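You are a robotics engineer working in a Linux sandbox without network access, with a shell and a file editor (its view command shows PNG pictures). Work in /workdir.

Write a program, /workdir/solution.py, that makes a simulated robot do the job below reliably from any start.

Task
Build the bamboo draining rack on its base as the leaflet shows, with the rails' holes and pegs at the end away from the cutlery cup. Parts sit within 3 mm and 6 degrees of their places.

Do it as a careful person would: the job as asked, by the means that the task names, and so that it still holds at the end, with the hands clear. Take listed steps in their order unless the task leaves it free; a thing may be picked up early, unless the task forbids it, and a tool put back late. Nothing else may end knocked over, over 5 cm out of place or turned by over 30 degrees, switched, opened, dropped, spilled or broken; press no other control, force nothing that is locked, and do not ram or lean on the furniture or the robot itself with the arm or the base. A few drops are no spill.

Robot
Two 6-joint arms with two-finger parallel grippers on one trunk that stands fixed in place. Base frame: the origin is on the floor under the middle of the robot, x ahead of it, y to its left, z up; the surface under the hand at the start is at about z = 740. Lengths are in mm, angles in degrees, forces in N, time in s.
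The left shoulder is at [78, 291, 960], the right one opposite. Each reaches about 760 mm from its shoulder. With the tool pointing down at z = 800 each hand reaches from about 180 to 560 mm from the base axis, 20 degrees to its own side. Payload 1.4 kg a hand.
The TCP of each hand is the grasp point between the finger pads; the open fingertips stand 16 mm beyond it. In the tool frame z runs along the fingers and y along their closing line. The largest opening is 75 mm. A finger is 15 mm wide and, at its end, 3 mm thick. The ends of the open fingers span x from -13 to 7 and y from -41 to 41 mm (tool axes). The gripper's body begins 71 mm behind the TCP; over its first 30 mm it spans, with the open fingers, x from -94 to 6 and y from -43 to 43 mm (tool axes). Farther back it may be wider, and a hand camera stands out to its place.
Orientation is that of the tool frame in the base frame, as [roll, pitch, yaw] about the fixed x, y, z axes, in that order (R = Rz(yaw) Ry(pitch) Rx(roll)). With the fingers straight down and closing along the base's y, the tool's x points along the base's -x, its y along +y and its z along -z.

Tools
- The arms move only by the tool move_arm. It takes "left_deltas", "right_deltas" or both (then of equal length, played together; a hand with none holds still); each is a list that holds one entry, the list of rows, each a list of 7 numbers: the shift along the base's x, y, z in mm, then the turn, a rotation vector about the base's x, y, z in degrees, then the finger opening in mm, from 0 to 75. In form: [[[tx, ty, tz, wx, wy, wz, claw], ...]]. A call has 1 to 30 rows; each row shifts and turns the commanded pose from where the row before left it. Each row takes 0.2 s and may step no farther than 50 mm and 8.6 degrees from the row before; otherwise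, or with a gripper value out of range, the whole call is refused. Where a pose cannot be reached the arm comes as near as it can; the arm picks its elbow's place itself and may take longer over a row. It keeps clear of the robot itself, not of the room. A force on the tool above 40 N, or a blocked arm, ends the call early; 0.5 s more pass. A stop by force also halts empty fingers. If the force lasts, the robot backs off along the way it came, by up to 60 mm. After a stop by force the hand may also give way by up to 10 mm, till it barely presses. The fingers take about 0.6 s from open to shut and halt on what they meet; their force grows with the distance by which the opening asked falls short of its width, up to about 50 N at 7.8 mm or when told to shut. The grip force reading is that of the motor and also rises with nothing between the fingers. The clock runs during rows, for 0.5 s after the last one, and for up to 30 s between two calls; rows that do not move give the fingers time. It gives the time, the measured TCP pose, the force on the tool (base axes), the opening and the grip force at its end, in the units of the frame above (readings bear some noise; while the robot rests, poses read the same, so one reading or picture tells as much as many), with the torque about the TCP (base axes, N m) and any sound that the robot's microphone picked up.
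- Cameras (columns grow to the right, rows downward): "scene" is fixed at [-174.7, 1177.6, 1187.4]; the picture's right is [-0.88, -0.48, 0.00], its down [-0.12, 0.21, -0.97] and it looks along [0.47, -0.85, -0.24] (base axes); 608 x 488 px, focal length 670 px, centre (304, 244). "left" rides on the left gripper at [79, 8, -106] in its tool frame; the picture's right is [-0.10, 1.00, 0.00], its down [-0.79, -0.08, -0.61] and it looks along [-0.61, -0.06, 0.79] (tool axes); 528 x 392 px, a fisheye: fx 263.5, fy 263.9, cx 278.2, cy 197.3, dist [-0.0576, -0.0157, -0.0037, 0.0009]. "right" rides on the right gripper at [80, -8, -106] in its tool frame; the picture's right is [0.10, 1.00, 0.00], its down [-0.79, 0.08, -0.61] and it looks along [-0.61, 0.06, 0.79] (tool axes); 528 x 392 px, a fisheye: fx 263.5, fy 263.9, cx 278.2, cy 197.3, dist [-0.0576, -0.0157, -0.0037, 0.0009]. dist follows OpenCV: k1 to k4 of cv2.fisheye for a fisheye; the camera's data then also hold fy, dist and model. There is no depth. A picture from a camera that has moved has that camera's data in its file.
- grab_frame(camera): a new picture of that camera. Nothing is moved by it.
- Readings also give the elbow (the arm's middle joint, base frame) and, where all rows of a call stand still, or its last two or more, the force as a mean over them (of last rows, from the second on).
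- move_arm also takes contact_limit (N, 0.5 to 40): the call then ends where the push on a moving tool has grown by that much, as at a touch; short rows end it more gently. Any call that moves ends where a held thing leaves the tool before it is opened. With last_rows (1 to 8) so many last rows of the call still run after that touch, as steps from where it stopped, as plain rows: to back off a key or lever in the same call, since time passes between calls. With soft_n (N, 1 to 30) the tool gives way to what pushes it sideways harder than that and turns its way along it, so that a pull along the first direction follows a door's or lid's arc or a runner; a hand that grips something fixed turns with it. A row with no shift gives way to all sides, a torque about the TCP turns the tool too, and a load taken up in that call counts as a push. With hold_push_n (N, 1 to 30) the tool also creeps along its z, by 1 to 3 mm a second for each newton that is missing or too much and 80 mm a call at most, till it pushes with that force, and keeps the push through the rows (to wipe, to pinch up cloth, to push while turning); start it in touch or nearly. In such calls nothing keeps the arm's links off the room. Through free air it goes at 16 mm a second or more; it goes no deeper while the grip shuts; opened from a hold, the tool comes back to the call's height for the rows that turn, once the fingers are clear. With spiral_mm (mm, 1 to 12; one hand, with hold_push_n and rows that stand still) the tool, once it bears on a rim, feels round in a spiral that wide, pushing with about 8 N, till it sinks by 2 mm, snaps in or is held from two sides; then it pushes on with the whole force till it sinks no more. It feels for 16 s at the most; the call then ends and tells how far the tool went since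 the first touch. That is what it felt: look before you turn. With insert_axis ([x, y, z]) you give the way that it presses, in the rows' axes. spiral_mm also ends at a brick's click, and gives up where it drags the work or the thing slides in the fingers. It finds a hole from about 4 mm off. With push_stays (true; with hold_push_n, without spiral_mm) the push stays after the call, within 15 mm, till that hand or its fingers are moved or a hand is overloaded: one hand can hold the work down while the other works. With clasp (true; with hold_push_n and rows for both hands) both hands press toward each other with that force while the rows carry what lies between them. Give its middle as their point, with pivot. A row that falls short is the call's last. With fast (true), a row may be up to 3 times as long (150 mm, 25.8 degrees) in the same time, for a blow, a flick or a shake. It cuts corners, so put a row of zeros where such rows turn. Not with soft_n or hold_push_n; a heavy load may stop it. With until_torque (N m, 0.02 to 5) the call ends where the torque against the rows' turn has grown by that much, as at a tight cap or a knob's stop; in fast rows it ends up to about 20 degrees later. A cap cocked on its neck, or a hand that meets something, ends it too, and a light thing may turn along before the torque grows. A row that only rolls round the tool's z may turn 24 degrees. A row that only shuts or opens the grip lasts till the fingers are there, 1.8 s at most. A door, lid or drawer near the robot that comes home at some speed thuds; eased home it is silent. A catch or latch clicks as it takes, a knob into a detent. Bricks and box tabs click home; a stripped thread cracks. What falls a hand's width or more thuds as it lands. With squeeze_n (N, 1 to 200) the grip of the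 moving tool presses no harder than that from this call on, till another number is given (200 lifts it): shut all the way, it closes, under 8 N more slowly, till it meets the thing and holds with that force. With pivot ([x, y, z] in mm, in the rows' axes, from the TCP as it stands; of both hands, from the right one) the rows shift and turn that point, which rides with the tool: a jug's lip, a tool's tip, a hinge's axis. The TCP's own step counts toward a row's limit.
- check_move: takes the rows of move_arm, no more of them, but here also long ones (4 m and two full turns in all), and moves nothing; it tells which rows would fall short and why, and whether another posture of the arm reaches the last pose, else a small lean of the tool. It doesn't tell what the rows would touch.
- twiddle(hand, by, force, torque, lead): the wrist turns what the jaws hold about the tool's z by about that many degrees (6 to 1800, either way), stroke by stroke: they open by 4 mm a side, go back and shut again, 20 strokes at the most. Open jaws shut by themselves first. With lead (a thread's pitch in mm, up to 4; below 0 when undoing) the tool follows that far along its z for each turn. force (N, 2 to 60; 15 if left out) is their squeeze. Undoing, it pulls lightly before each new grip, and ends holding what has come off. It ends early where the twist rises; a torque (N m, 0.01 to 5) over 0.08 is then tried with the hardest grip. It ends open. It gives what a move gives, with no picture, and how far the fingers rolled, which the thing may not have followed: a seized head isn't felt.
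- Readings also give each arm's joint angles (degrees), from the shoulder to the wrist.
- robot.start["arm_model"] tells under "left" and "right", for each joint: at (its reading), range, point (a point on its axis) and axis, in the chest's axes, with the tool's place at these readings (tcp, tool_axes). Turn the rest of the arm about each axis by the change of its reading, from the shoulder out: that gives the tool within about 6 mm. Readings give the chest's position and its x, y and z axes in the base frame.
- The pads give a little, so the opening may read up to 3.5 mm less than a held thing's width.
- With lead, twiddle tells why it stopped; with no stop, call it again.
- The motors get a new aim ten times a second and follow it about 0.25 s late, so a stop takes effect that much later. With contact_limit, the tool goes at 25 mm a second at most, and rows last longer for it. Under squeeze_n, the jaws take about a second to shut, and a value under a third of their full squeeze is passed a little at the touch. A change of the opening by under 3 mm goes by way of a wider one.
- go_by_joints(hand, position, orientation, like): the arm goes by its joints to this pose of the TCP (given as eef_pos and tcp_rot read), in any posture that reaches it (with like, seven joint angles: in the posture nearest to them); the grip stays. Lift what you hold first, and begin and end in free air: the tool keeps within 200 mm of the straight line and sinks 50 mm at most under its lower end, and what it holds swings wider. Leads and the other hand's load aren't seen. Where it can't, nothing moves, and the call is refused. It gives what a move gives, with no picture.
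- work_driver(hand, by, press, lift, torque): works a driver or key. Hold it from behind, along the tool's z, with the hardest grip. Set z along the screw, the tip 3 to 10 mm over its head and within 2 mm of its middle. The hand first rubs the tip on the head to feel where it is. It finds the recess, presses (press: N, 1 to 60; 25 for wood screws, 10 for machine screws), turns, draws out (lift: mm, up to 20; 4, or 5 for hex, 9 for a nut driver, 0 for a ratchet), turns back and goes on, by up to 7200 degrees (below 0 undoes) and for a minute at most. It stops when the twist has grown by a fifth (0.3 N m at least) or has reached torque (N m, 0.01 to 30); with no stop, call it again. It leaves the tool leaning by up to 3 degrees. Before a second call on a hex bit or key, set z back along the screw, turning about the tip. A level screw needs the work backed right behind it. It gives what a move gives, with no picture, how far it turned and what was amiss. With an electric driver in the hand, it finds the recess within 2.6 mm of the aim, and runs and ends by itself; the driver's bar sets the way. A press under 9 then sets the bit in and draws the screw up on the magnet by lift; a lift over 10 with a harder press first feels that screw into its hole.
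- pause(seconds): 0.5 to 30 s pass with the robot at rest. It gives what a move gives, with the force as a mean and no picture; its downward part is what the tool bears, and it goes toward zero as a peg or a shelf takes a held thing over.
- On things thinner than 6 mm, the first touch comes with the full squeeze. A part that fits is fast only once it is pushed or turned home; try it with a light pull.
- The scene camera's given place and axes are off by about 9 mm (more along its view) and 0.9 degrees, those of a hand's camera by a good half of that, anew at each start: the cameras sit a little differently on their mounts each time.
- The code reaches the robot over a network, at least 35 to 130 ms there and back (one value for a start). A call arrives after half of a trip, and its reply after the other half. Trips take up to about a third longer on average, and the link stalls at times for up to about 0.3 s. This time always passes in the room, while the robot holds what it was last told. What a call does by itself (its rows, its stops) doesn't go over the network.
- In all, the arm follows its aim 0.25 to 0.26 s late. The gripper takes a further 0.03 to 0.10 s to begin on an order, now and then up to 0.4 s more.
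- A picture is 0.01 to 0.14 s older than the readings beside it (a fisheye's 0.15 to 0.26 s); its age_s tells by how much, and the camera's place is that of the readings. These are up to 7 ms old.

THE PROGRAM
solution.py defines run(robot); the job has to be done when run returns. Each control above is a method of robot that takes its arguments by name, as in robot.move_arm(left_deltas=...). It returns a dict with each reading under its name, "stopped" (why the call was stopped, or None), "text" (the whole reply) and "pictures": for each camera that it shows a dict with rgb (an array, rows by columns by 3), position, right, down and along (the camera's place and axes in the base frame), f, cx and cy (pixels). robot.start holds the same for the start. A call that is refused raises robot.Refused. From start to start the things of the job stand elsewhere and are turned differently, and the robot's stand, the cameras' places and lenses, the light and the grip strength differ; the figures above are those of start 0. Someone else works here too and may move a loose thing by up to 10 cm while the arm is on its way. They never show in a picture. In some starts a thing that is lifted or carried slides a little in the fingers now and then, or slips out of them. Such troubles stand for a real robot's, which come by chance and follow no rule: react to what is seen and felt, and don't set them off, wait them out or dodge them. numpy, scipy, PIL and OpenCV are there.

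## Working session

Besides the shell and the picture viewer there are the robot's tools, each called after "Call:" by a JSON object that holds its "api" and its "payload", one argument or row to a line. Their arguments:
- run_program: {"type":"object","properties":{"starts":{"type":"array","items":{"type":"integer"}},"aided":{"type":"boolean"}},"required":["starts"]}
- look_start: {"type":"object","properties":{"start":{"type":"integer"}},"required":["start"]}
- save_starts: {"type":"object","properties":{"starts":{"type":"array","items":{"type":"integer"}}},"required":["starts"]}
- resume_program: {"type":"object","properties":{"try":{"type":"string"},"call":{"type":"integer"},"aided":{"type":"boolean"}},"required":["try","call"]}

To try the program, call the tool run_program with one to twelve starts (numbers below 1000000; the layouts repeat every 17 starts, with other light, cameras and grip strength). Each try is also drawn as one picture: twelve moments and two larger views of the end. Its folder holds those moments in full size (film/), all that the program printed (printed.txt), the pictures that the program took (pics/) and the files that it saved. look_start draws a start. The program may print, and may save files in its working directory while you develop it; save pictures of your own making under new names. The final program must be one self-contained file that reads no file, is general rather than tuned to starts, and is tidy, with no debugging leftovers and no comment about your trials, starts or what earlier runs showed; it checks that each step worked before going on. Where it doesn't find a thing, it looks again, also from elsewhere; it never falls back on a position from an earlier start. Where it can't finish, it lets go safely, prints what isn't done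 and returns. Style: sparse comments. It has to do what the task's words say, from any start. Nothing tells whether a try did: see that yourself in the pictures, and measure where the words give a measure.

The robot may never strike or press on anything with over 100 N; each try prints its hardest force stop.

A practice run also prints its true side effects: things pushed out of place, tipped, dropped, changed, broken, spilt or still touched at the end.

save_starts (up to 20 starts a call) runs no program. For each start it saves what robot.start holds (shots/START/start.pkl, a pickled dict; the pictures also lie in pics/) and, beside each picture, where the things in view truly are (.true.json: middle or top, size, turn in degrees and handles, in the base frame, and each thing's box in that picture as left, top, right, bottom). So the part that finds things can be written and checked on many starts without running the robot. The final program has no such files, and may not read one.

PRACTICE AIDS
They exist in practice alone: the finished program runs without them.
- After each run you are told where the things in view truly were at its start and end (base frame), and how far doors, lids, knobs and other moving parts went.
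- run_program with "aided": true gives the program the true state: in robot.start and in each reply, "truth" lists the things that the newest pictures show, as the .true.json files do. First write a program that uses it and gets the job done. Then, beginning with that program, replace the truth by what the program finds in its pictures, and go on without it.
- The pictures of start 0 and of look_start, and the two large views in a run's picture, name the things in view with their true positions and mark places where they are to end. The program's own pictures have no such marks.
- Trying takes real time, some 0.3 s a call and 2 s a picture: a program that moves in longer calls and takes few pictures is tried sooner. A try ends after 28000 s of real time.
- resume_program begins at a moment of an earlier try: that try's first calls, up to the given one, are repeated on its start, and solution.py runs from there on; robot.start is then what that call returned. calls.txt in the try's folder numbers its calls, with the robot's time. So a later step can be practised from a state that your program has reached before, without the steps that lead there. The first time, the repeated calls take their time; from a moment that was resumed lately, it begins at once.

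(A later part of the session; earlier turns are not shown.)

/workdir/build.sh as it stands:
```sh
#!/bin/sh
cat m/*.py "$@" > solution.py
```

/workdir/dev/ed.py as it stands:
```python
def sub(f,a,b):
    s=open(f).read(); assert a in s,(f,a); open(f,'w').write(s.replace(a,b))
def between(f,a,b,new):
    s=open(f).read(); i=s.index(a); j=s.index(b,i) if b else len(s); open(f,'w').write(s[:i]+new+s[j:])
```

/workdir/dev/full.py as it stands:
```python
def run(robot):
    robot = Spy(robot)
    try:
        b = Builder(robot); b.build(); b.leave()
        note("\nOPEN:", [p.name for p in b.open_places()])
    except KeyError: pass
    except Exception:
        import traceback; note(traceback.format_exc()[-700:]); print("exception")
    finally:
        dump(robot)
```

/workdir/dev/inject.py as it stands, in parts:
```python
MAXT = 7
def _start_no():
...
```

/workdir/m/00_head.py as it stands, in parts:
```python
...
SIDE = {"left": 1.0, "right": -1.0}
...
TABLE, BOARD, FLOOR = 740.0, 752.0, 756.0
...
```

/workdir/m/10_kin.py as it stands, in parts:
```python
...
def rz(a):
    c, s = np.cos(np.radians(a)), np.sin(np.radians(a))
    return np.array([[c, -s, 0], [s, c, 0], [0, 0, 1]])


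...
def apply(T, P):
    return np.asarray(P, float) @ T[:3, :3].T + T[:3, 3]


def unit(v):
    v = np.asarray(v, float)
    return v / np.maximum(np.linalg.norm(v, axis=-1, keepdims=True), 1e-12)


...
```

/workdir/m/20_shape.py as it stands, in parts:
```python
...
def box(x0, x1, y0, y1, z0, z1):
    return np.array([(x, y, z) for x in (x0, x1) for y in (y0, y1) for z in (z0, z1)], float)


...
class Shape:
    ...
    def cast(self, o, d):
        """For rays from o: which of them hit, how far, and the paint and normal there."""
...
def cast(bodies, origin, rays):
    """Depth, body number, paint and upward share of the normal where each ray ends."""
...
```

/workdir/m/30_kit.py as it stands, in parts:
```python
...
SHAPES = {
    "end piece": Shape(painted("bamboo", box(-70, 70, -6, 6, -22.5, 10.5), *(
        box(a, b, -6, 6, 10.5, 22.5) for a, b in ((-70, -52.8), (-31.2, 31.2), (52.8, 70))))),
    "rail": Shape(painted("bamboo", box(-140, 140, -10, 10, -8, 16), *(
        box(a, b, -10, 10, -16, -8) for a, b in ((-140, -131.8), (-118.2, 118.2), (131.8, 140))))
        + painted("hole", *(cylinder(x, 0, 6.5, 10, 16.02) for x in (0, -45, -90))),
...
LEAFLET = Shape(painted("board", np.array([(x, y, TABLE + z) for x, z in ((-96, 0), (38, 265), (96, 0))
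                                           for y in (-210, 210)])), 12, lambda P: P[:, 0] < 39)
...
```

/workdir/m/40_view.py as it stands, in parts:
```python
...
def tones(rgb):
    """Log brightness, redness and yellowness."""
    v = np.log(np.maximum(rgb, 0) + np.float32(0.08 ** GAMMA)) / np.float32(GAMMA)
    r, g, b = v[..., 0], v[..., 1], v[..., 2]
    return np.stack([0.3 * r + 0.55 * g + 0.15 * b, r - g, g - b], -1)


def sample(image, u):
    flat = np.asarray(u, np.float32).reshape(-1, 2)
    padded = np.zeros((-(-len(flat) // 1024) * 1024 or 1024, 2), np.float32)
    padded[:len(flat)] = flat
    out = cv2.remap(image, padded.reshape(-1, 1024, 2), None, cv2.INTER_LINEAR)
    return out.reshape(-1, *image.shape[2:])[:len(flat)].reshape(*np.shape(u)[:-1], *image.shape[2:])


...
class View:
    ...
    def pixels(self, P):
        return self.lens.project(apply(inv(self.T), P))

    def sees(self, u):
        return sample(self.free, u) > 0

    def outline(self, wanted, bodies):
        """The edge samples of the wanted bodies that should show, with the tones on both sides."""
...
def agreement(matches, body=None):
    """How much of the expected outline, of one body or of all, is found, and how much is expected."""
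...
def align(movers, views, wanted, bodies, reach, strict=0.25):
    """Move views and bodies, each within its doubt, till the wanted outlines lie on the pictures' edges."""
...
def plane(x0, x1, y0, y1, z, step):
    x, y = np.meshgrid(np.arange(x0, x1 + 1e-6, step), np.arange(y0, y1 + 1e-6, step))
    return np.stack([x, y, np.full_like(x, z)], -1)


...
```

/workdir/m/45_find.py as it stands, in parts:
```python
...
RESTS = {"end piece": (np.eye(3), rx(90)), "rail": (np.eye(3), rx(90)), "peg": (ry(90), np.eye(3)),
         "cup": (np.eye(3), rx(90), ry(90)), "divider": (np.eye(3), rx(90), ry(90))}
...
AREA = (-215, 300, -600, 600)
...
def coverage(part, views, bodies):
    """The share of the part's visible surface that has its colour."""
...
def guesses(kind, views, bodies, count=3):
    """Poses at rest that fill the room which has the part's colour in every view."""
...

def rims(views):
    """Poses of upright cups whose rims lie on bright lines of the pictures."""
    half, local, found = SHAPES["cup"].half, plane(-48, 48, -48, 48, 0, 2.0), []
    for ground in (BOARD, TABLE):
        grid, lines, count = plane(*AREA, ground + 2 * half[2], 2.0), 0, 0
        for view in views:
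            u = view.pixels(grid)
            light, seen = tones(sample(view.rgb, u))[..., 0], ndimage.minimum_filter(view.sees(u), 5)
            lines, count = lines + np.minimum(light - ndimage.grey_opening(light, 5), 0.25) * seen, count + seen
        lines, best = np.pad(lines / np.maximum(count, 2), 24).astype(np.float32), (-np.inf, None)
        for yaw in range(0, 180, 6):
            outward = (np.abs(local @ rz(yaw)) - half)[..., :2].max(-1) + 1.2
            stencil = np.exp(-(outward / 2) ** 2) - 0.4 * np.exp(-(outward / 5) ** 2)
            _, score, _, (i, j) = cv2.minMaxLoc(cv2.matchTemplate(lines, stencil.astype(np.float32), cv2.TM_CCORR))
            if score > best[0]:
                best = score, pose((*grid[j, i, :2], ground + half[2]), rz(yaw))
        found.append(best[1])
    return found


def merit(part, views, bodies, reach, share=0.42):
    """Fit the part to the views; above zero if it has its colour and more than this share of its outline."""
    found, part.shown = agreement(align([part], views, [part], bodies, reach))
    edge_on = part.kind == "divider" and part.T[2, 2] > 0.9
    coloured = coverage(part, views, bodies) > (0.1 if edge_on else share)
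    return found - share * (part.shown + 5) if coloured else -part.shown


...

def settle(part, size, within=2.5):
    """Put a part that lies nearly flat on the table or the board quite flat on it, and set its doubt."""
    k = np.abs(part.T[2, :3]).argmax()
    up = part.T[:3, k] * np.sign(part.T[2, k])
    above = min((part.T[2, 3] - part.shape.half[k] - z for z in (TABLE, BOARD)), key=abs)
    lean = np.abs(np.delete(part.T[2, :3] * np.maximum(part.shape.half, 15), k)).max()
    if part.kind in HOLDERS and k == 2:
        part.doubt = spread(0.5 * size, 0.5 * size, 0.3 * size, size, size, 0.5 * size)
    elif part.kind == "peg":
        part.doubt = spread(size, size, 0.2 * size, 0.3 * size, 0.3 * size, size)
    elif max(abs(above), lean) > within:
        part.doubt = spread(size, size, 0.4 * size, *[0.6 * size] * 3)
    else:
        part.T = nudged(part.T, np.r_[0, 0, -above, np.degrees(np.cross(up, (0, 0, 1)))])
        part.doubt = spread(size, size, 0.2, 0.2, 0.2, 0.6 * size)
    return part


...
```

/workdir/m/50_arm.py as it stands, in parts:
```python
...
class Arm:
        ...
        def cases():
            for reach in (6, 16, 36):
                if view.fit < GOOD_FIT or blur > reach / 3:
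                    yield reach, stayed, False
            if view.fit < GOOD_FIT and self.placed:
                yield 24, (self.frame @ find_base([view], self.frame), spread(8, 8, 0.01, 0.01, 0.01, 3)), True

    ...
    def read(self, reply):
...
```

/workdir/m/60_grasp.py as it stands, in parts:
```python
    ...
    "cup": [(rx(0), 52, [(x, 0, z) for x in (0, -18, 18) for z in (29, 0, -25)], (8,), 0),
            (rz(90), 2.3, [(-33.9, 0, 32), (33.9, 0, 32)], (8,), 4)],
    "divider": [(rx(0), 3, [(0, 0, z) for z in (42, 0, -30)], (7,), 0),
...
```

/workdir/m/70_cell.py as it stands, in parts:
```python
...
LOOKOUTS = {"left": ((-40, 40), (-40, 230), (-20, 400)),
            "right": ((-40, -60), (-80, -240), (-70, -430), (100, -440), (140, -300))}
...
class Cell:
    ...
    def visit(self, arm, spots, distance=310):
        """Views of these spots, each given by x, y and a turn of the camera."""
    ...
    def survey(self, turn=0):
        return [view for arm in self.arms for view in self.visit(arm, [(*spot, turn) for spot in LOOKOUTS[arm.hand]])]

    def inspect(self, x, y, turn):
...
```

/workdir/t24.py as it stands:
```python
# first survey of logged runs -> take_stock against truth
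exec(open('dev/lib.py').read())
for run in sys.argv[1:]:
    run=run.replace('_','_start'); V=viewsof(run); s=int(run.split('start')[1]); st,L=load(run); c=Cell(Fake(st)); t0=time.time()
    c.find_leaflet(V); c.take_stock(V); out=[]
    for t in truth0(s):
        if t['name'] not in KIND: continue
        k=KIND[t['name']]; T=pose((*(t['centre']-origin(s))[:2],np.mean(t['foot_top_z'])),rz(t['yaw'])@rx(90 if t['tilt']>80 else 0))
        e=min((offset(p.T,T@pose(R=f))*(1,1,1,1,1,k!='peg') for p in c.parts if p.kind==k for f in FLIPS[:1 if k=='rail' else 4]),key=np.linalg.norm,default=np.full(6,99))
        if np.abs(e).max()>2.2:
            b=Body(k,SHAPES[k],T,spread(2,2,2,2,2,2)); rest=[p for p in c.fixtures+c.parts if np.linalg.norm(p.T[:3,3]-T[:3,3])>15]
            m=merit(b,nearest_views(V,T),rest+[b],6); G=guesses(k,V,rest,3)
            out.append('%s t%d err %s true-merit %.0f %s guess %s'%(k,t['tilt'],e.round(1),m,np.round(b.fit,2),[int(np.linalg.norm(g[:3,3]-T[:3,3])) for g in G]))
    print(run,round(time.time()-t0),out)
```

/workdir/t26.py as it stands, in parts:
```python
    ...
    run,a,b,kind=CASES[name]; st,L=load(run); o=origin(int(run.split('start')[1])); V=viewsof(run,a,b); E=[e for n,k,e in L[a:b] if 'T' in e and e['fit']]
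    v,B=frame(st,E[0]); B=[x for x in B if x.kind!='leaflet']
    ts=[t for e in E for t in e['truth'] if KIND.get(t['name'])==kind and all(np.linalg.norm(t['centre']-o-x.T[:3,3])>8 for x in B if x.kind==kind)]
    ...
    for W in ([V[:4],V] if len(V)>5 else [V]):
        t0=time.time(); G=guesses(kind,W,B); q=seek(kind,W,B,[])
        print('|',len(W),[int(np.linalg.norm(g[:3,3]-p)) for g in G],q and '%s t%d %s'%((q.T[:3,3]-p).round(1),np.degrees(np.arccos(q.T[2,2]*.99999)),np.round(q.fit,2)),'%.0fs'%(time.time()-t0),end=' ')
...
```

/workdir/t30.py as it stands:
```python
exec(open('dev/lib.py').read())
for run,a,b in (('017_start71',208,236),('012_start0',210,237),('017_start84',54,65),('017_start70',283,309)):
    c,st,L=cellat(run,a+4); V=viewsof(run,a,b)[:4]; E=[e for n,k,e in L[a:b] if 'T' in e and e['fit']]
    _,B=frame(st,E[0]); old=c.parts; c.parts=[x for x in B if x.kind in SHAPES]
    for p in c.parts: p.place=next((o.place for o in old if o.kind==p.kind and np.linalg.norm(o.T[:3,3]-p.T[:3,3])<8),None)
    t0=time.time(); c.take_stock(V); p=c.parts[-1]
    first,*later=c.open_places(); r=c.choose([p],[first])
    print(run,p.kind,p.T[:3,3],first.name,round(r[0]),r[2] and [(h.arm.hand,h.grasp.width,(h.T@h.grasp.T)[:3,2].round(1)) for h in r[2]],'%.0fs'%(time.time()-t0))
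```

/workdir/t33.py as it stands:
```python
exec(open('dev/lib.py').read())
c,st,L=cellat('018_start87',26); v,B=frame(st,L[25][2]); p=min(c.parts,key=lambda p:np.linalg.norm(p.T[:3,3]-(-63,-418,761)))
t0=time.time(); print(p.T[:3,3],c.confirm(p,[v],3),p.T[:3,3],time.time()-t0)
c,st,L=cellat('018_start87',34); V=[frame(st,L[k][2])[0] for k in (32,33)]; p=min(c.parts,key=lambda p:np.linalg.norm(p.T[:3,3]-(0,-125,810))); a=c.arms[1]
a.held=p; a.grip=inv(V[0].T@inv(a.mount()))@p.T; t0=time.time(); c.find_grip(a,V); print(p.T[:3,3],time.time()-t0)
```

Call:
{"api": "run_program", "payload": {
  "starts": [87,102,103,105,106,108,110,113],
  "aided": true
}}

```text
start 87: the program ran to its end; ended at 649 s after 325 calls; force stops 0; side effects: none; picture: runs/019_start87/film.png
truly, at the start (base frame, mm): bamboo end piece middle [371.0, -395.0, 762.0], turned -12.0 degrees; drilled bamboo rail middle [454.0, 225.0, 768.0], turned 0.0 degrees; brown peg middle [519.0, -190.0, 794.0], turned 90.0 degrees; brown peg middle [574.0, -190.0, 794.0], turned 90.0 degrees; brown peg middle [519.0, -240.0, 794.0], turned 90.0 degrees; bamboo end piece middle [277.0, -239.0, 762.0], turned -96.0 degrees; drilled bamboo rail middle [454.0, 300.0, 768.0], turned 0.0 degrees; brown peg middle [574.0, -240.0, 794.0], turned 90.0 degrees; brown peg middle [519.0, -290.0, 794.0], turned 90.0 degrees; brown peg middle [574.0, -290.0, 794.0], turned 90.0 degrees; cutlery cup middle [364.0, -310.0, 794.0], turned -90.0 degrees; cup divider middle [439.0, -310.0, 804.0], turned -90.0 degrees; white parts board middle [454.0, 15.0, 755.0], turned -90.0 degrees; rack base middle [474.0, 15.0, 760.0], turned -90.0 degrees
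truly, at the end (base frame, mm): bamboo end piece middle [475.0, -109.0, 778.0], turned 0.0 degrees; drilled bamboo rail middle [433.0, 15.0, 797.0], turned -90.0 degrees; brown peg middle [517.0, 61.0, 837.0], turned 121.0 degrees; brown peg middle [517.0, 106.0, 837.0], turned 145.0 degrees; brown peg middle [433.0, 15.0, 837.0], turned 135.0 degrees; bamboo end piece middle [475.0, 141.0, 778.0], turned 0.0 degrees; drilled bamboo rail middle [517.0, 16.0, 797.0], turned -90.0 degrees; brown peg middle [433.0, 106.0, 837.0], turned 135.0 degrees; brown peg middle [517.0, 16.0, 837.0], turned 105.0 degrees; brown peg middle [433.0, 60.0, 837.0], turned 150.0 degrees; cutlery cup middle [474.0, -53.0, 798.0], turned 90.0 degrees; cup divider middle [474.0, -54.0, 812.0], turned 0.0 degrees
the rail slipped out of the left hand
the peg slipped out of the right hand
cpu 73 s, sim 648 s, calls 325

start 102: the program ran to its end; ended at 882 s after 419 calls; force stops 0; side effects: none; picture: runs/019_start102/film.png
truly, at the start (base frame, mm): bamboo end piece middle [388.0, -109.0, 774.0], turned 1.0 degrees; drilled bamboo rail middle [454.0, 325.0, 768.0], turned 0.0 degrees; brown peg middle [519.0, -90.0, 794.0], turned 90.0 degrees; brown peg middle [574.0, -90.0, 794.0], turned 90.0 degrees; brown peg middle [519.0, -140.0, 794.0], turned 90.0 degrees; bamboo end piece middle [617.0, -212.0, 762.0], turned 93.0 degrees; drilled bamboo rail middle [492.0, 408.0, 768.0], turned -15.0 degrees; brown peg middle [574.0, -140.0, 794.0], turned 90.0 degrees; brown peg middle [519.0, -190.0, 794.0], turned 90.0 degrees; brown peg middle [574.0, -190.0, 794.0], turned 90.0 degrees; cutlery cup middle [364.0, -210.0, 794.0], turned -90.0 degrees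; cup divider middle [439.0, -210.0, 804.0], turned -90.0 degrees; rack base middle [474.0, 115.0, 760.0], turned -90.0 degrees; white parts board middle [454.0, 115.0, 755.0], turned -90.0 degrees; rack leaflet middle [724.0, 92.0, 873.0], turned -91.0 degrees
truly, at the end (base frame, mm): bamboo end piece middle [475.0, 240.0, 778.0], turned 0.0 degrees; drilled bamboo rail middle [517.0, 115.0, 797.0], turned -90.0 degrees; brown peg middle [517.0, 205.0, 837.0], turned 121.0 degrees; brown peg middle [434.0, 205.0, 837.0], turned 75.0 degrees; brown peg middle [518.0, 160.0, 837.0], turned 105.0 degrees; bamboo end piece middle [475.0, -10.0, 778.0], turned 180.0 degrees; drilled bamboo rail middle [433.0, 115.0, 797.0], turned -90.0 degrees; brown peg middle [517.0, 115.0, 837.0], turned 90.0 degrees; brown peg middle [434.0, 160.0, 837.0], turned 90.0 degrees; brown peg middle [434.0, 115.0, 837.0], turned 90.0 degrees; cutlery cup middle [334.0, -103.0, 778.0], turned -90.0 degrees; cup divider middle [439.0, -210.0, 804.0], turned -90.0 degrees; rack leaflet middle [724.0, 92.0, 873.0], turned -91.0 degrees; white parts board middle [454.0, 115.0, 755.0], turned -90.0 degrees; rack base middle [475.0, 115.0, 760.0], turned -90.0 degrees
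the cup slipped out of the right hand
no cup was found
no cup was found
no cup was found
no cup was found
no cup was found
no cup was found
cpu 201 s, sim 882 s, calls 419

start 103: the program ran to its end; ended at 687 s after 344 calls; force stops 0; side effects: none; picture: runs/019_start103/film.png
truly, at the start (base frame, mm): bamboo end piece middle [284.0, 39.0, 774.0], turned 66.0 degrees; drilled bamboo rail middle [404.0, 225.0, 768.0], turned 0.0 degrees; brown peg middle [469.0, -190.0, 794.0], turned 90.0 degrees; brown peg middle [524.0, -190.0, 794.0], turned 90.0 degrees; brown peg middle [469.0, -240.0, 794.0], turned 90.0 degrees; bamboo end piece middle [517.0, -385.0, 770.0], turned -35.0 degrees; drilled bamboo rail middle [435.0, 360.0, 768.0], turned -3.0 degrees; brown peg middle [524.0, -240.0, 794.0], turned 90.0 degrees; brown peg middle [469.0, -290.0, 794.0], turned 90.0 degrees; brown peg middle [524.0, -290.0, 794.0], turned 90.0 degrees; cutlery cup middle [314.0, -310.0, 794.0], turned -90.0 degrees; cup divider middle [389.0, -310.0, 804.0], turned -90.0 degrees; rack base middle [424.0, 15.0, 760.0], turned -90.0 degrees; white parts board middle [404.0, 15.0, 755.0], turned -90.0 degrees; rack leaflet middle [692.0, 100.0, 873.0], turned -94.0 degrees
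truly, at the end (base frame, mm): bamboo end piece middle [425.0, 141.0, 778.0], turned -180.0 degrees; drilled bamboo rail middle [383.0, 15.0, 797.0], turned -90.0 degrees; brown peg middle [467.0, 106.0, 837.0], turned 120.0 degrees; brown peg middle [383.0, 16.0, 837.0], turned -149.0 degrees; brown peg middle [467.0, 15.0, 837.0], turned 120.0 degrees; bamboo end piece middle [425.0, -109.0, 778.0], turned 0.0 degrees; drilled bamboo rail middle [467.0, 16.0, 797.0], turned -90.0 degrees; brown peg middle [383.0, 105.0, 837.0], turned 135.0 degrees; brown peg middle [467.0, 61.0, 837.0], turned 135.0 degrees; brown peg middle [383.0, 60.0, 837.0], turned 150.0 degrees; cutlery cup middle [424.0, -53.0, 798.0], turned -90.0 degrees; cup divider middle [424.0, -53.0, 812.0], turned 0.0 degrees; red napkin middle [612.0, 530.0, 755.0], its own corners [[661.0, 569.0, 741.0], [715.0, 516.0, 741.0], [564.0, 431.0, 746.0], [530.0, 632.0, 741.0]], 35% lying open
the rail slipped out of the left hand
the peg slipped out of the right hand
the cup isn't where it was
cpu 91 s, sim 687 s, calls 344

start 105: the program ran to its end; ended at 609 s after 300 calls; force stops 0; side effects: none; picture: runs/019_start105/film.png
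truly, at the start (base frame, mm): bamboo end piece middle [297.0, -116.0, 774.0], turned -74.0 degrees; drilled bamboo rail middle [404.0, 275.0, 768.0], turned 0.0 degrees; brown peg middle [469.0, -140.0, 794.0], turned 90.0 degrees; brown peg middle [524.0, -140.0, 794.0], turned 90.0 degrees; brown peg middle [469.0, -190.0, 794.0], turned 90.0 degrees; bamboo end piece middle [497.0, -346.0, 746.0], turned -163.0 degrees; drilled bamboo rail middle [366.0, 348.0, 768.0], turned 171.0 degrees; brown peg middle [524.0, -190.0, 794.0], turned 90.0 degrees; brown peg middle [469.0, -240.0, 794.0], turned 90.0 degrees; brown peg middle [524.0, -240.0, 794.0], turned 90.0 degrees; cutlery cup middle [314.0, -260.0, 794.0], turned -90.0 degrees; cup divider middle [389.0, -260.0, 804.0], turned -90.0 degrees; rack base middle [424.0, 65.0, 760.0], turned -90.0 degrees; white parts board middle [404.0, 65.0, 755.0], turned -90.0 degrees
truly, at the end (base frame, mm): bamboo end piece middle [424.0, -60.0, 778.0], turned -180.0 degrees; drilled bamboo rail middle [383.0, 65.0, 797.0], turned -90.0 degrees; brown peg middle [467.0, 155.0, 837.0], turned 121.0 degrees; brown peg middle [467.0, 65.0, 837.0], turned 135.0 degrees; brown peg middle [467.0, 110.0, 837.0], turned -11.0 degrees; bamboo end piece middle [425.0, 190.0, 778.0], turned -180.0 degrees; drilled bamboo rail middle [467.0, 65.0, 797.0], turned -90.0 degrees; brown peg middle [383.0, 109.0, 837.0], turned 149.0 degrees; brown peg middle [383.0, 155.0, 837.0], turned 135.0 degrees; brown peg middle [383.0, 65.0, 837.0], turned 150.0 degrees; cutlery cup middle [424.0, -3.0, 798.0], turned -90.0 degrees; cup divider middle [423.0, -4.0, 812.0], turned 180.0 degrees; rack base middle [424.0, 65.0, 760.0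], turned -90.0 degrees; white parts board middle [404.0, 65.0, 755.0], turned -90.0 degrees
the peg slipped out of the left hand
cpu 85 s, sim 609 s, calls 300

start 106: the program ran to its end; ended at 660 s after 325 calls; force stops 0; side effects: none; picture: runs/019_start106/film.png
truly, at the start (base frame, mm): bamboo end piece middle [339.0, -35.0, 774.0], turned -180.0 degrees; drilled bamboo rail middle [404.0, 375.0, 768.0], turned 0.0 degrees; brown peg middle [469.0, -40.0, 794.0], turned 90.0 degrees; brown peg middle [524.0, -40.0, 794.0], turned 90.0 degrees; brown peg middle [469.0, -90.0, 794.0], turned 90.0 degrees; bamboo end piece middle [268.0, 233.0, 774.0], turned -82.0 degrees; drilled bamboo rail middle [455.0, 456.0, 768.0], turned 169.0 degrees; brown peg middle [524.0, -90.0, 794.0], turned 90.0 degrees; brown peg middle [469.0, -140.0, 794.0], turned 90.0 degrees; brown peg middle [524.0, -140.0, 794.0], turned 90.0 degrees; cutlery cup middle [314.0, -160.0, 794.0], turned -90.0 degrees; cup divider middle [389.0, -160.0, 804.0], turned -90.0 degrees; rack base middle [424.0, 165.0, 760.0], turned -90.0 degrees; white parts board middle [404.0, 165.0, 755.0], turned -90.0 degrees; rack leaflet middle [703.0, 131.0, 873.0], turned -84.0 degrees
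truly, at the end (base frame, mm): bamboo end piece middle [425.0, 290.0, 778.0], turned -180.0 degrees; drilled bamboo rail middle [383.0, 165.0, 797.0], turned -90.0 degrees; brown peg middle [468.0, 255.0, 837.0], turned 135.0 degrees; brown peg middle [468.0, 211.0, 837.0], turned 120.0 degrees; brown peg middle [468.0, 166.0, 837.0], turned 120.0 degrees; bamboo end piece middle [425.0, 40.0, 778.0], turned 0.0 degrees; drilled bamboo rail middle [468.0, 166.0, 797.0], turned -90.0 degrees; brown peg middle [383.0, 256.0, 837.0], turned 121.0 degrees; brown peg middle [383.0, 210.0, 837.0], turned 135.0 degrees; brown peg middle [383.0, 165.0, 837.0], turned 121.0 degrees; cutlery cup middle [425.0, 97.0, 798.0], turned -90.0 degrees; cup divider middle [425.0, 97.0, 812.0], turned -180.0 degrees; rack base middle [425.0, 165.0, 760.0], turned -90.0 degrees; white parts board middle [404.0, 165.0, 755.0], turned -90.0 degrees
the cup slipped out of the left hand
the divider slipped out of the left hand
cpu 81 s, sim 660 s, calls 325

start 108: the program ran to its end; ended at 692 s after 343 calls; force stops 0; side effects: none; picture: runs/019_start108/film.png
truly, at the start (base frame, mm): bamboo end piece middle [301.0, -178.0, 774.0], turned 99.0 degrees; drilled bamboo rail middle [404.0, 175.0, 768.0], turned 0.0 degrees; brown peg middle [469.0, -240.0, 794.0], turned 90.0 degrees; brown peg middle [524.0, -240.0, 794.0], turned 90.0 degrees; brown peg middle [469.0, -290.0, 794.0], turned 90.0 degrees; bamboo end piece middle [432.0, -281.0, 774.0], turned -86.0 degrees; drilled bamboo rail middle [418.0, 270.0, 768.0], turned -176.0 degrees; brown peg middle [524.0, -290.0, 794.0], turned 90.0 degrees; brown peg middle [469.0, -340.0, 794.0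], turned 90.0 degrees; brown peg middle [524.0, -340.0, 794.0], turned 90.0 degrees; cutlery cup middle [314.0, -360.0, 794.0], turned -90.0 degrees; cup divider middle [389.0, -360.0, 804.0], turned -90.0 degrees; rack base middle [424.0, -35.0, 760.0], turned -90.0 degrees; white parts board middle [404.0, -35.0, 755.0], turned -90.0 degrees
truly, at the end (base frame, mm): bamboo end piece middle [425.0, -160.0, 778.0], turned 0.0 degrees; drilled bamboo rail middle [383.0, -35.0, 797.0], turned -90.0 degrees; brown peg middle [383.0, 10.0, 837.0], turned 90.0 degrees; brown peg middle [383.0, 55.0, 837.0], turned 120.0 degrees; brown peg middle [467.0, 10.0, 837.0], turned 105.0 degrees; bamboo end piece middle [425.0, 90.0, 778.0], turned 0.0 degrees; drilled bamboo rail middle [467.0, -35.0, 797.0], turned -90.0 degrees; brown peg middle [467.0, 55.0, 837.0], turned 135.0 degrees; brown peg middle [383.0, -35.0, 837.0], turned 105.0 degrees; brown peg middle [467.0, -36.0, 837.0], turned 105.0 degrees; cutlery cup middle [425.0, -103.0, 798.0], turned 90.0 degrees; cup divider middle [425.0, -104.0, 812.0], turned 0.0 degrees; red napkin middle [612.0, 480.0, 755.0], its own corners [[661.0, 518.0, 741.0], [715.0, 466.0, 741.0], [564.0, 381.0, 746.0], [530.0, 582.0, 741.0]], 35% lying open; white parts board middle [404.0, -35.0, 755.0], turned -90.0 degrees; rack base middle [424.0, -35.0, 760.0], turned -90.0 degrees
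the end piece slipped out of the right hand
the rail slipped out of the left hand
STOP 130 stopped in row 7 (left hand): the held thing left the tool; the commanded pose is now the measured one
the rail slipped out of the left hand
cpu 91 s, sim 692 s, calls 343

start 110: the program ran to its end; ended at 878 s after 434 calls; force stops 0; side effects: none; picture: runs/019_start110/film.png
truly, at the start (base frame, mm): bamboo end piece middle [639.0, -299.0, 770.0], turned 154.0 degrees; drilled bamboo rail middle [454.0, 275.0, 768.0], turned 0.0 degrees; brown peg middle [519.0, -140.0, 794.0], turned 90.0 degrees; brown peg middle [574.0, -140.0, 794.0], turned 90.0 degrees; brown peg middle [519.0, -190.0, 794.0], turned 90.0 degrees; bamboo end piece middle [331.0, -103.0, 774.0], turned 86.0 degrees; drilled bamboo rail middle [454.0, 350.0, 768.0], turned 0.0 degrees; brown peg middle [574.0, -190.0, 794.0], turned 90.0 degrees; brown peg middle [519.0, -240.0, 794.0], turned 90.0 degrees; brown peg middle [574.0, -240.0, 794.0], turned 90.0 degrees; cutlery cup middle [326.0, -268.0, 794.0], turned 129.0 degrees; cup divider middle [439.0, -260.0, 804.0], turned -90.0 degrees; rack base middle [474.0, 65.0, 760.0], turned -90.0 degrees; white parts board middle [454.0, 65.0, 755.0], turned -90.0 degrees
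truly, at the end (base frame, mm): bamboo end piece middle [475.0, 191.0, 778.0], turned -180.0 degrees; drilled bamboo rail middle [517.0, 66.0, 797.0], turned -90.0 degrees; brown peg middle [517.0, 156.0, 837.0], turned 90.0 degrees; brown peg middle [517.0, 111.0, 837.0], turned 120.0 degrees; brown peg middle [432.0, 155.0, 837.0], turned 135.0 degrees; bamboo end piece middle [475.0, -59.0, 778.0], turned 0.0 degrees; drilled bamboo rail middle [432.0, 65.0, 797.0], turned -90.0 degrees; brown peg middle [517.0, 66.0, 837.0], turned 135.0 degrees; brown peg middle [432.0, 110.0, 837.0], turned 135.0 degrees; brown peg middle [432.0, 65.0, 837.0], turned 165.0 degrees; cutlery cup middle [360.0, -157.0, 778.0], turned 107.0 degrees; cup divider middle [439.0, -260.0, 804.0], turned -90.0 degrees; white parts board middle [454.0, 65.0, 755.0], turned -90.0 degrees; rack base middle [474.0, 65.0, 760.0], turned -90.0 degrees; rack leaflet middle [753.0, 45.0, 873.0], turned -91.0 degrees
weak view 125 0.0
weak view 167 0.0
the cup slipped out of the right hand
no cup was found
no cup was found
no cup was found
weak view 339 0.0
no cup was found
no cup was found
no cup was found
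cpu 204 s, sim 878 s, calls 434

start 113: the program ran to its end; ended at 780 s after 409 calls; force stops 0; side effects: none; picture: runs/019_start113/film.png
truly, at the start (base frame, mm): bamboo end piece middle [238.0, -12.0, 762.0], turned 92.0 degrees; drilled bamboo rail middle [404.0, 275.0, 768.0], turned 0.0 degrees; brown peg middle [469.0, -140.0, 794.0], turned 90.0 degrees; brown peg middle [524.0, -140.0, 794.0], turned 90.0 degrees; brown peg middle [469.0, -190.0, 794.0], turned 90.0 degrees; bamboo end piece middle [370.0, -355.0, 762.0], turned 177.0 degrees; drilled bamboo rail middle [383.0, 447.0, 767.0], turned 55.0 degrees; brown peg middle [524.0, -190.0, 794.0], turned 90.0 degrees; brown peg middle [469.0, -240.0, 794.0], turned 90.0 degrees; brown peg middle [524.0, -240.0, 794.0], turned 90.0 degrees; cutlery cup middle [314.0, -260.0, 794.0], turned -90.0 degrees; cup divider middle [389.0, -260.0, 804.0], turned -90.0 degrees; rack base middle [424.0, 65.0, 760.0], turned -90.0 degrees; white parts board middle [404.0, 65.0, 755.0], turned -90.0 degrees; rack leaflet middle [689.0, 1.0, 873.0], turned -89.0 degrees
truly, at the end (base frame, mm): bamboo end piece middle [425.0, 190.0, 778.0], turned 180.0 degrees; drilled bamboo rail middle [383.0, 65.0, 797.0], turned -90.0 degrees; brown peg middle [467.0, 155.0, 837.0], turned 120.0 degrees; brown peg middle [467.0, 110.0, 837.0], turned 120.0 degrees; brown peg middle [502.0, -35.0, 767.0], turned -108.0 degrees; bamboo end piece middle [425.0, -60.0, 778.0], turned 180.0 degrees; drilled bamboo rail middle [467.0, 65.0, 797.0], turned -90.0 degrees; brown peg middle [383.0, 155.0, 837.0], turned 150.0 degrees; brown peg middle [466.0, 65.0, 837.0], turned 136.0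 degrees; brown peg middle [383.0, 110.0, 837.0], turned 150.0 degrees; cutlery cup middle [314.0, -260.0, 794.0], turned -90.0 degrees; cup divider middle [389.0, -260.0, 804.0], turned -90.0 degrees; rack leaflet middle [689.0, 1.0, 873.0], turned -89.0 degrees; white parts board middle [404.0, 65.0, 755.0], turned -90.0 degrees; rack base middle [424.0, 65.0, 760.0], turned -90.0 degrees; red napkin middle [612.0, 580.0, 755.0], its own corners [[661.0, 618.0, 741.0], [715.0, 566.0, 741.0], [564.0, 481.0, 746.0], [530.0, 682.0, 741.0]], 35% lying open
the peg slipped out of the left hand
no peg was found
no peg was found
no peg was found
no peg was found
no peg was found
no peg was found
cpu 154 s, sim 780 s, calls 409
```

```bash
cd /workdir && grep -h -o "TROUBLE [0-9]* .\{14\}" runs/019_start102/notes.txt runs/019_start110/notes.txt | head -20 | tr '\n' ';'; python - <<'E'
import re
for r in (102,110):
    t=[int(x) for x in re.findall(r'TROUBLE (\d+)',open(f'/workdir/runs/019_start{r}/notes.txt').read())]
    open('/workdir/dev/cases.py','a').write(f"CASES['{'jk'[r==110]}']=('019_start{r}',{t[0]},{t[1]},'cup')\n")
E
python t26.py j k | cut -c1-300
```

```text
TROUBLE 237 the cup slippe;TROUBLE 263 no cup was fou;TROUBLE 289 no cup was fou;TROUBLE 315 no cup was fou;TROUBLE 341 no cup was fou;TROUBLE 367 no cup was fou;TROUBLE 393 no cup was fou;TROUBLE 419 no cup was fou;TROUBLE 251 the cup slippe;TROUBLE 277 no cup was fou;TROUBLE 303 no cup was fou;TROUBLE 329 no cup was fou;TROUBLE 356 no cup was fou;TROUBLE 382 no cup was fou;TROUBLE 408 no cup was fou;TROUBLE 434 no cup was fou;j cup [-140. -218.  778.] 90 -90.0 | 4 [309, 309, 293, 295, 306, 309, 326, 302, 315] None 5s | 12 [523, 504, 533, 500, 503, 306, 536, 514, 528] None 8s 
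k cup [-114. -222.  778.] 90 107.0 | 4 [351, 319, 323, 313, 325, 312, 327, 339, 303] None 5s | 12 [532, 510, 519, 510, 317, 499, 524, 535, 513] [331.9  35.6 -10.7] t88 [  0.46 171.88   0.  ] 8s 
```

View /workdir/v/a.png

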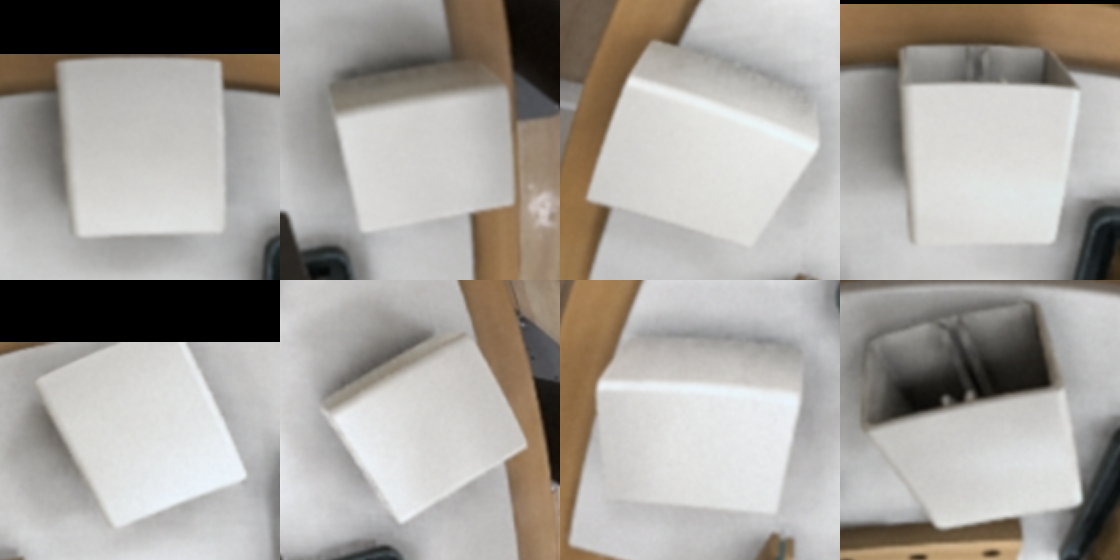

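```bash
cd /workdir && cat > e.py <<'E'
exec(open('dev/ed.py').read())
f='m/45_find.py'
between(f,'def rims(views):','        lines, best = np.pad','''def rims(views):
    """Poses of cups whose upper borders lie on bright lines or steps of the pictures."""
    local, found = plane(-56, 56, -56, 56, 0, 2.0), []
    for ground, rest in itertools.product((BOARD, TABLE), RESTS["cup"]):
        half, floor = np.abs(rest @ SHAPES["cup"].half), ndimage.grey_opening if rest[2, 2] > 0.9 else ndimage.grey_erosion
        grid, lines, count = plane(*AREA, ground + 2 * half[2], 2.0), 0, 0
        for view in views:
            u = view.pixels(grid)
            light, seen = tones(sample(view.rgb, u))[..., 0], ndimage.minimum_filter(view.sees(u), 5)
            lines, count = lines + np.minimum(light - floor(light, 5), 0.25) * seen, count + seen
''')
sub(f,'np.maximum(count, 2), 24)','np.maximum(count, 2), 28)')
sub(f,'ground + half[2]), rz(yaw))','ground + half[2]), rz(yaw) @ rest)')
sub(f,'''    edge_on = part.kind == "divider" and part.T[2, 2] > 0.9
    coloured = coverage(part, views, bodies) > (0.1 if edge_on else share)
''','''    faint = {("divider", True): 0.1, ("cup", False): -1}
    coloured = coverage(part, views, bodies) > faint.get((part.kind, part.T[2, 2] > 0.9), share)
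''')
sub('t26.py',"G=guesses(kind,W,B)","G=guesses(kind,W,B) if kind!='cup' else rims(W)")
sub('t26.py',"B=[x for x in B if x.kind!='leaflet']","B[5].shape=LEAFLET if B[5].T[0,3] else B[5].shape")
sub('t30.py',"(('017_start71',208,236),('012_start0',210,237),('017_start84',54,65),('017_start70',283,309))","(('019_start102',237,263),('019_start110',251,277))")
E
python e.py; python t26.py j k g| cut -c1-300; python t30.py
```

```text
j cup [-140. -218.  778.] 90 -90.0 | 4 [338, 1, 317, 356, 12, 267] [ 0.3  0.3 -0.2] t89 [  0.74 292.53   0.  ] 4s | 12 [539, 1, 333, 518, 12, 8] [ 0.3  0.3 -0.2] t89 [  0.74 292.53   0.  ] 8s 
k cup [-114. -222.  778.] 90 107.0 | 4 [272, 1, 529, 361, 12, 440] [-0.1  0.3 -0.1] t89 [  0.62 359.55   0.  ] 5s | 12 [289, 1, 91, 253, 12, 158] [-0.1  0.3 -0.1] t89 [  0.62 359.55   0.  ] 7s 
g cup [ -48. -183.  794.] 0 -175.0 | 4 [1, 119, 253, 12, 181, 268] [-0.4 -0.2  0.5] t0 [  0.7 421.6   0. ] 4s 
019_start102 cup [-139.67 -217.74  777.81] cup 1000 None 4s
019_start110 cup [-114.11 -221.74  777.88] cup 1000 None 4s
```

```bash
cd /workdir && cat > e.py <<'E'
exec(open('dev/ed.py').read())
f='m/60_grasp.py'
sub(f,'''(33.9, 0, 32)], (8,), 4)],''','''(33.9, 0, 32)], (8,), 4),
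            (rz(90), 69.6, [(0, 0, z) for z in (0, -20, 20)], (-6,), 22)],''')
E
python e.py;  python t30.py; python t9.py 0 2 9 | cut -c1-250
```

```text
019_start102 cup [-139.67 -217.74  777.81] cup 28 [('right', 69.6, array([-0.,  0., -1.])), ('right', 69.6, array([-0. ,  0.6, -0.8])), ('left', 2.3, array([ 0.8, -0.6, -0.1])), ('left', 2.3, array([ 0.3, -0. , -0.9]))] 4s
019_start110 cup [-114.11 -221.74  777.88] cup 28 [('right', 69.6, array([-0.,  0., -1.])), ('right', 69.6, array([ 0.2,  0.9, -0.4])), ('left', 2.3, array([ 0.6, -0.8, -0.1])), ('left', 2.3, array([ 0.5, -0. , -0.9]))] 4s
== 0  e12 ll4 w0.8; e62 rr12 w0.9; r20 ll0 w0.6; r20 ll0 w0.6; p12 ll4 w1.0; p12 ll5 w1.0; p12 ll6 w1.0; p12 ll7 w1.0; p12 rr4 w1.0; p12 rr3 w0.9; c2 rr8 w0.8; d3 rr6 w1.0; t 20
== 2  e12 ll5 w0.9; e62 rr7 w0.6; r20 ll0 w0.9; r20 ll1 w0.9; p12 rr4 w1.0; p12 rr4 w1.0; p12 rr3 w1.0; p12 rr3 w0.9; p12 rr3 w1.0; p12 rr2 w1.0; c2 rr6 w0.9; d3 rr3 w1.0; t 16
== 9  e12 rr1 w1.0; e17 rrll15 w0.9; r20 ll1 w0.9; r20 ll2 w0.9; p12 ll5 w1.0; p12 ll6 w1.0; p12 rr4 w1.0; p12 rr4 w1.0; p12 rr3 w1.0; p12 rr3 w1.0; c2 rr7 w0.9; d3 rr4 w0.9; t 18
```

```bash
cd /workdir && python - <<'E'
import re
t=[int(x) for x in re.findall(r'TROUBLE (\d+)',open(f'/workdir/runs/019_start113/notes.txt').read())]
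open('/workdir/dev/cases.py','a').write(f"CASES['l']=('019_start113',{t[0]},{t[1]},'peg')\nCASES['m']=('019_start113',{t[1]},{t[2]},'peg')\n")
print(t)
E
python t26.py l m | cut -c1-300; grep -o "DROP[^]]*" runs/019_start113/notes.txt
```

```text
[139, 252, 279, 305, 331, 357, 383, 409]
l peg [  78. -100.  767.] 97 -110.0 | 4 [539, 520, 554, 39, 39, 37] None 2s | 38 [24, 12, 7] None 12s 
m peg [  78. -100.  767.] 97 -108.0 | 4 [623, 608, 529, 493, 493, 467] None 2s | 12 [16, 16, 26, 338, 338, 336] None 4s 
DROP peg [  78. -143.  883.
```

View /workdir/v/a.png

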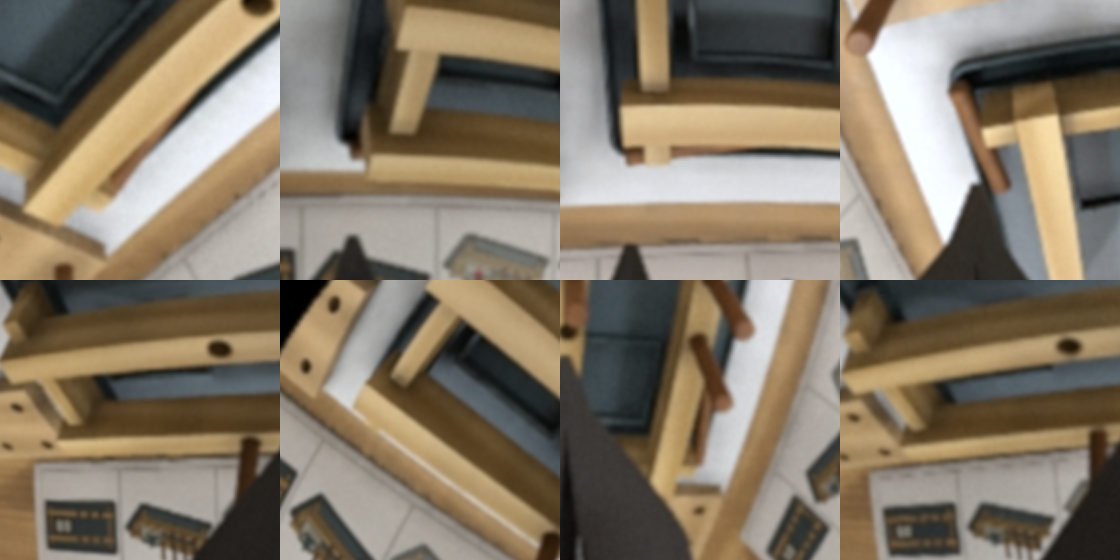

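```bash
cd /workdir && cat > e.py <<'E'
exec(open('dev/ed.py').read())
f='m/45_find.py'
between(f,'def merit(','def settle(','''def clearest(views, part, bodies, count=3):
    P = apply(part.T, box(-1, 1, -1, 1, -1, 1) * np.minimum(0.7 * part.shape.half, 30))
    others = [body for body in bodies if body.kind in SHAPES and body is not part]

    def worth(view):
        eye = view.T[:3, 3]
        far = np.linalg.norm(P - eye, axis=1)
        return view.sees(view.pixels(P)) @ ((0.2 + (cast(others, eye, unit(P - eye))[0] > far)) / far)
    return views if len(views) <= count else sorted(views, key=worth)[-count:]


def merit(part, views, bodies, reach, share=0.42):
    """Fit the part to the views; above zero if it has its colour and more than this share of its outline."""
    views = clearest(views, part, bodies)
    found, part.shown = agreement(align([part], views, [part], bodies, reach))
    faint = {("divider", True): 0.1, ("cup", False): -1}
    coloured = coverage(part, views, bodies) > faint.get((part.kind, part.T[2, 2] > 0.9), share)
    return found - share * (part.shown + 5) if coloured else -part.shown


''')
import re
for f in ('m/45_find.py','m/70_cell.py','t24.py'):
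    s=open(f).read(); s=re.sub(r'nearest_views\((views|V), ?[\w.]+\)',r'\1',s); open(f,'w').write(s)
f='m/70_cell.py'
sub(f,'''        return [view for arm in self.arms for view in self.visit(arm, [(*spot, turn) for spot in LOOKOUTS[arm.hand]])]
''','''        """Views of the whole table; with a turn, from other sides and behind the rack too."""
        views = []
        for arm in self.arms:
            behind = [(110, 130 * SIDE[arm.hand])] * bool(turn)
            views += self.visit(arm, [(*spot, turn) for spot in (*LOOKOUTS[arm.hand], *behind)])
        return views
''')
sub('t30.py',"(('019_start102',237,263),('019_start110',251,277))","(('019_start113',139,165),)")
sub('t30.py',"b)[:4]","b)")
E
python e.py; python t26.py l m a b e h| cut -c1-200; python t30.py;  (python t24.py 018_87 018_86 018_88 018_90 018_92 018_94 017_84 019_102 019_106 > o1.txt &  python t24.py 018_95 018_97 018_98 018_99 018_100 019_108 019_110 019_113 > o2.txt; wait); cat o1.txt o2.txt | cut -c1-100
```

```text
l peg [  78. -100.  767.] 97 -110.0 | 4 [539, 520, 554, 39, 39, 37] None 2s | 38 [24, 12, 7] None 11s 
m peg [  78. -100.  767.] 97 -108.0 | 4 [623, 608, 529, 493, 493, 467] None 2s | 12 [16, 16, 26, 338, 338, 336] None 4s 
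a peg [ 45. -36. 819.] 90 179.0 | 4 [0, 12, 24, 48, 48, 48] [0.1 0.3 0.9] t89 [ 0.8 99.9  0. ] 2s | 12 [0, 12, 12, 393, 393] [0.1 0.3 0.9] t89 [ 0.8 99.9  0. ] 4s 
b peg [  8.  41. 819.] 90 90.0 | 4 [1, 479, 445, 524, 524, 459] [-0.9  0.1  1.1] t90 [ 0.65 99.16  0.  ] 2s | 12 [1, 11, 23, 347, 347, 351] [-0.9  0.1  1.1] t89 [ 0.65 99.15  0.  ] 4s 
e peg [105.  75. 766.] 108 97.0 | 4 [343, 6, 12] [ 3.6  0.9 -0.4] t73 [ 0.69 77.55  0.  ] 2s 
h end piece [ -57. -109.  790.] 2 -57.0 | 4 [6, 19, 23, 379, 366, 336] [-0.3 -0.  -0.1] t1 [  0.72 305.06   0.  ] 3s 
019_start113 peg [ 43.52  90.8  837.63] far peg 2 3 [('left', 12, array([ 0.2, -0. , -1. ])), ('left', 12, array([ 0.2, -0.1, -1. ]))] 5s
018_start87 18 ['end piece t0 err [ 0.4 -0.3 -1.4  2.4 -1.   0.4] true-merit 35 [  0.71 127.32   0. 
018_start86 18 ['end piece t10 err [-0.2 -0.7 -0.   8.6  0.1 -0.8] true-merit 57 [  0.7  211.87   0.
018_start88 16 []
018_start90 17 []
018_start92 20 []
018_start94 21 ['rail t0 err [-0.5  0.4  2.3 -1.4 -0.4  0.2] true-merit 129 [  0.77 372.55   0.  ] g
017_start84 22 []
019_start102 22 []
019_start106 21 []
018_start95 19 ['rail t5 err [-0.1  1.   1.7 -4.9 -0.6 -0.5] true-merit 135 [  0.79 370.18   0.  ] g
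018_start97 17 []
018_start98 16 []
018_start99 19 ['rail t0 err [-0.4  0.4  2.5 -0.7 -0.1  0.2] true-merit 153 [  0.85 359.59   0.  ] g
018_start100 20 []
019_start108 18 []
019_start110 19 ['end piece t7 err [ 0.8 -1.1 -0.3 -0.5  7.1  0.2] true-merit 49 [  0.71 180.52   0.
019_start113 21 ['rail t5 err [-0.5  0.   2.  -5.1  0.2  0.2] true-merit 100 [  0.73 334.42   0.  ] 
```

```bash
cd /workdir && sed -i 's/^MAXT = 7/MAXT = 5/' dev/inject.py && ./build.sh dev/hooks.py dev/inject.py dev/full.py && python t33.py
```

```text
[ -63.48 -417.99  761.49] True [-103.35 -411.14  762.47] 0.14289116859436035
[ -34.25 -125.4   812.94] 0.2469630241394043
```

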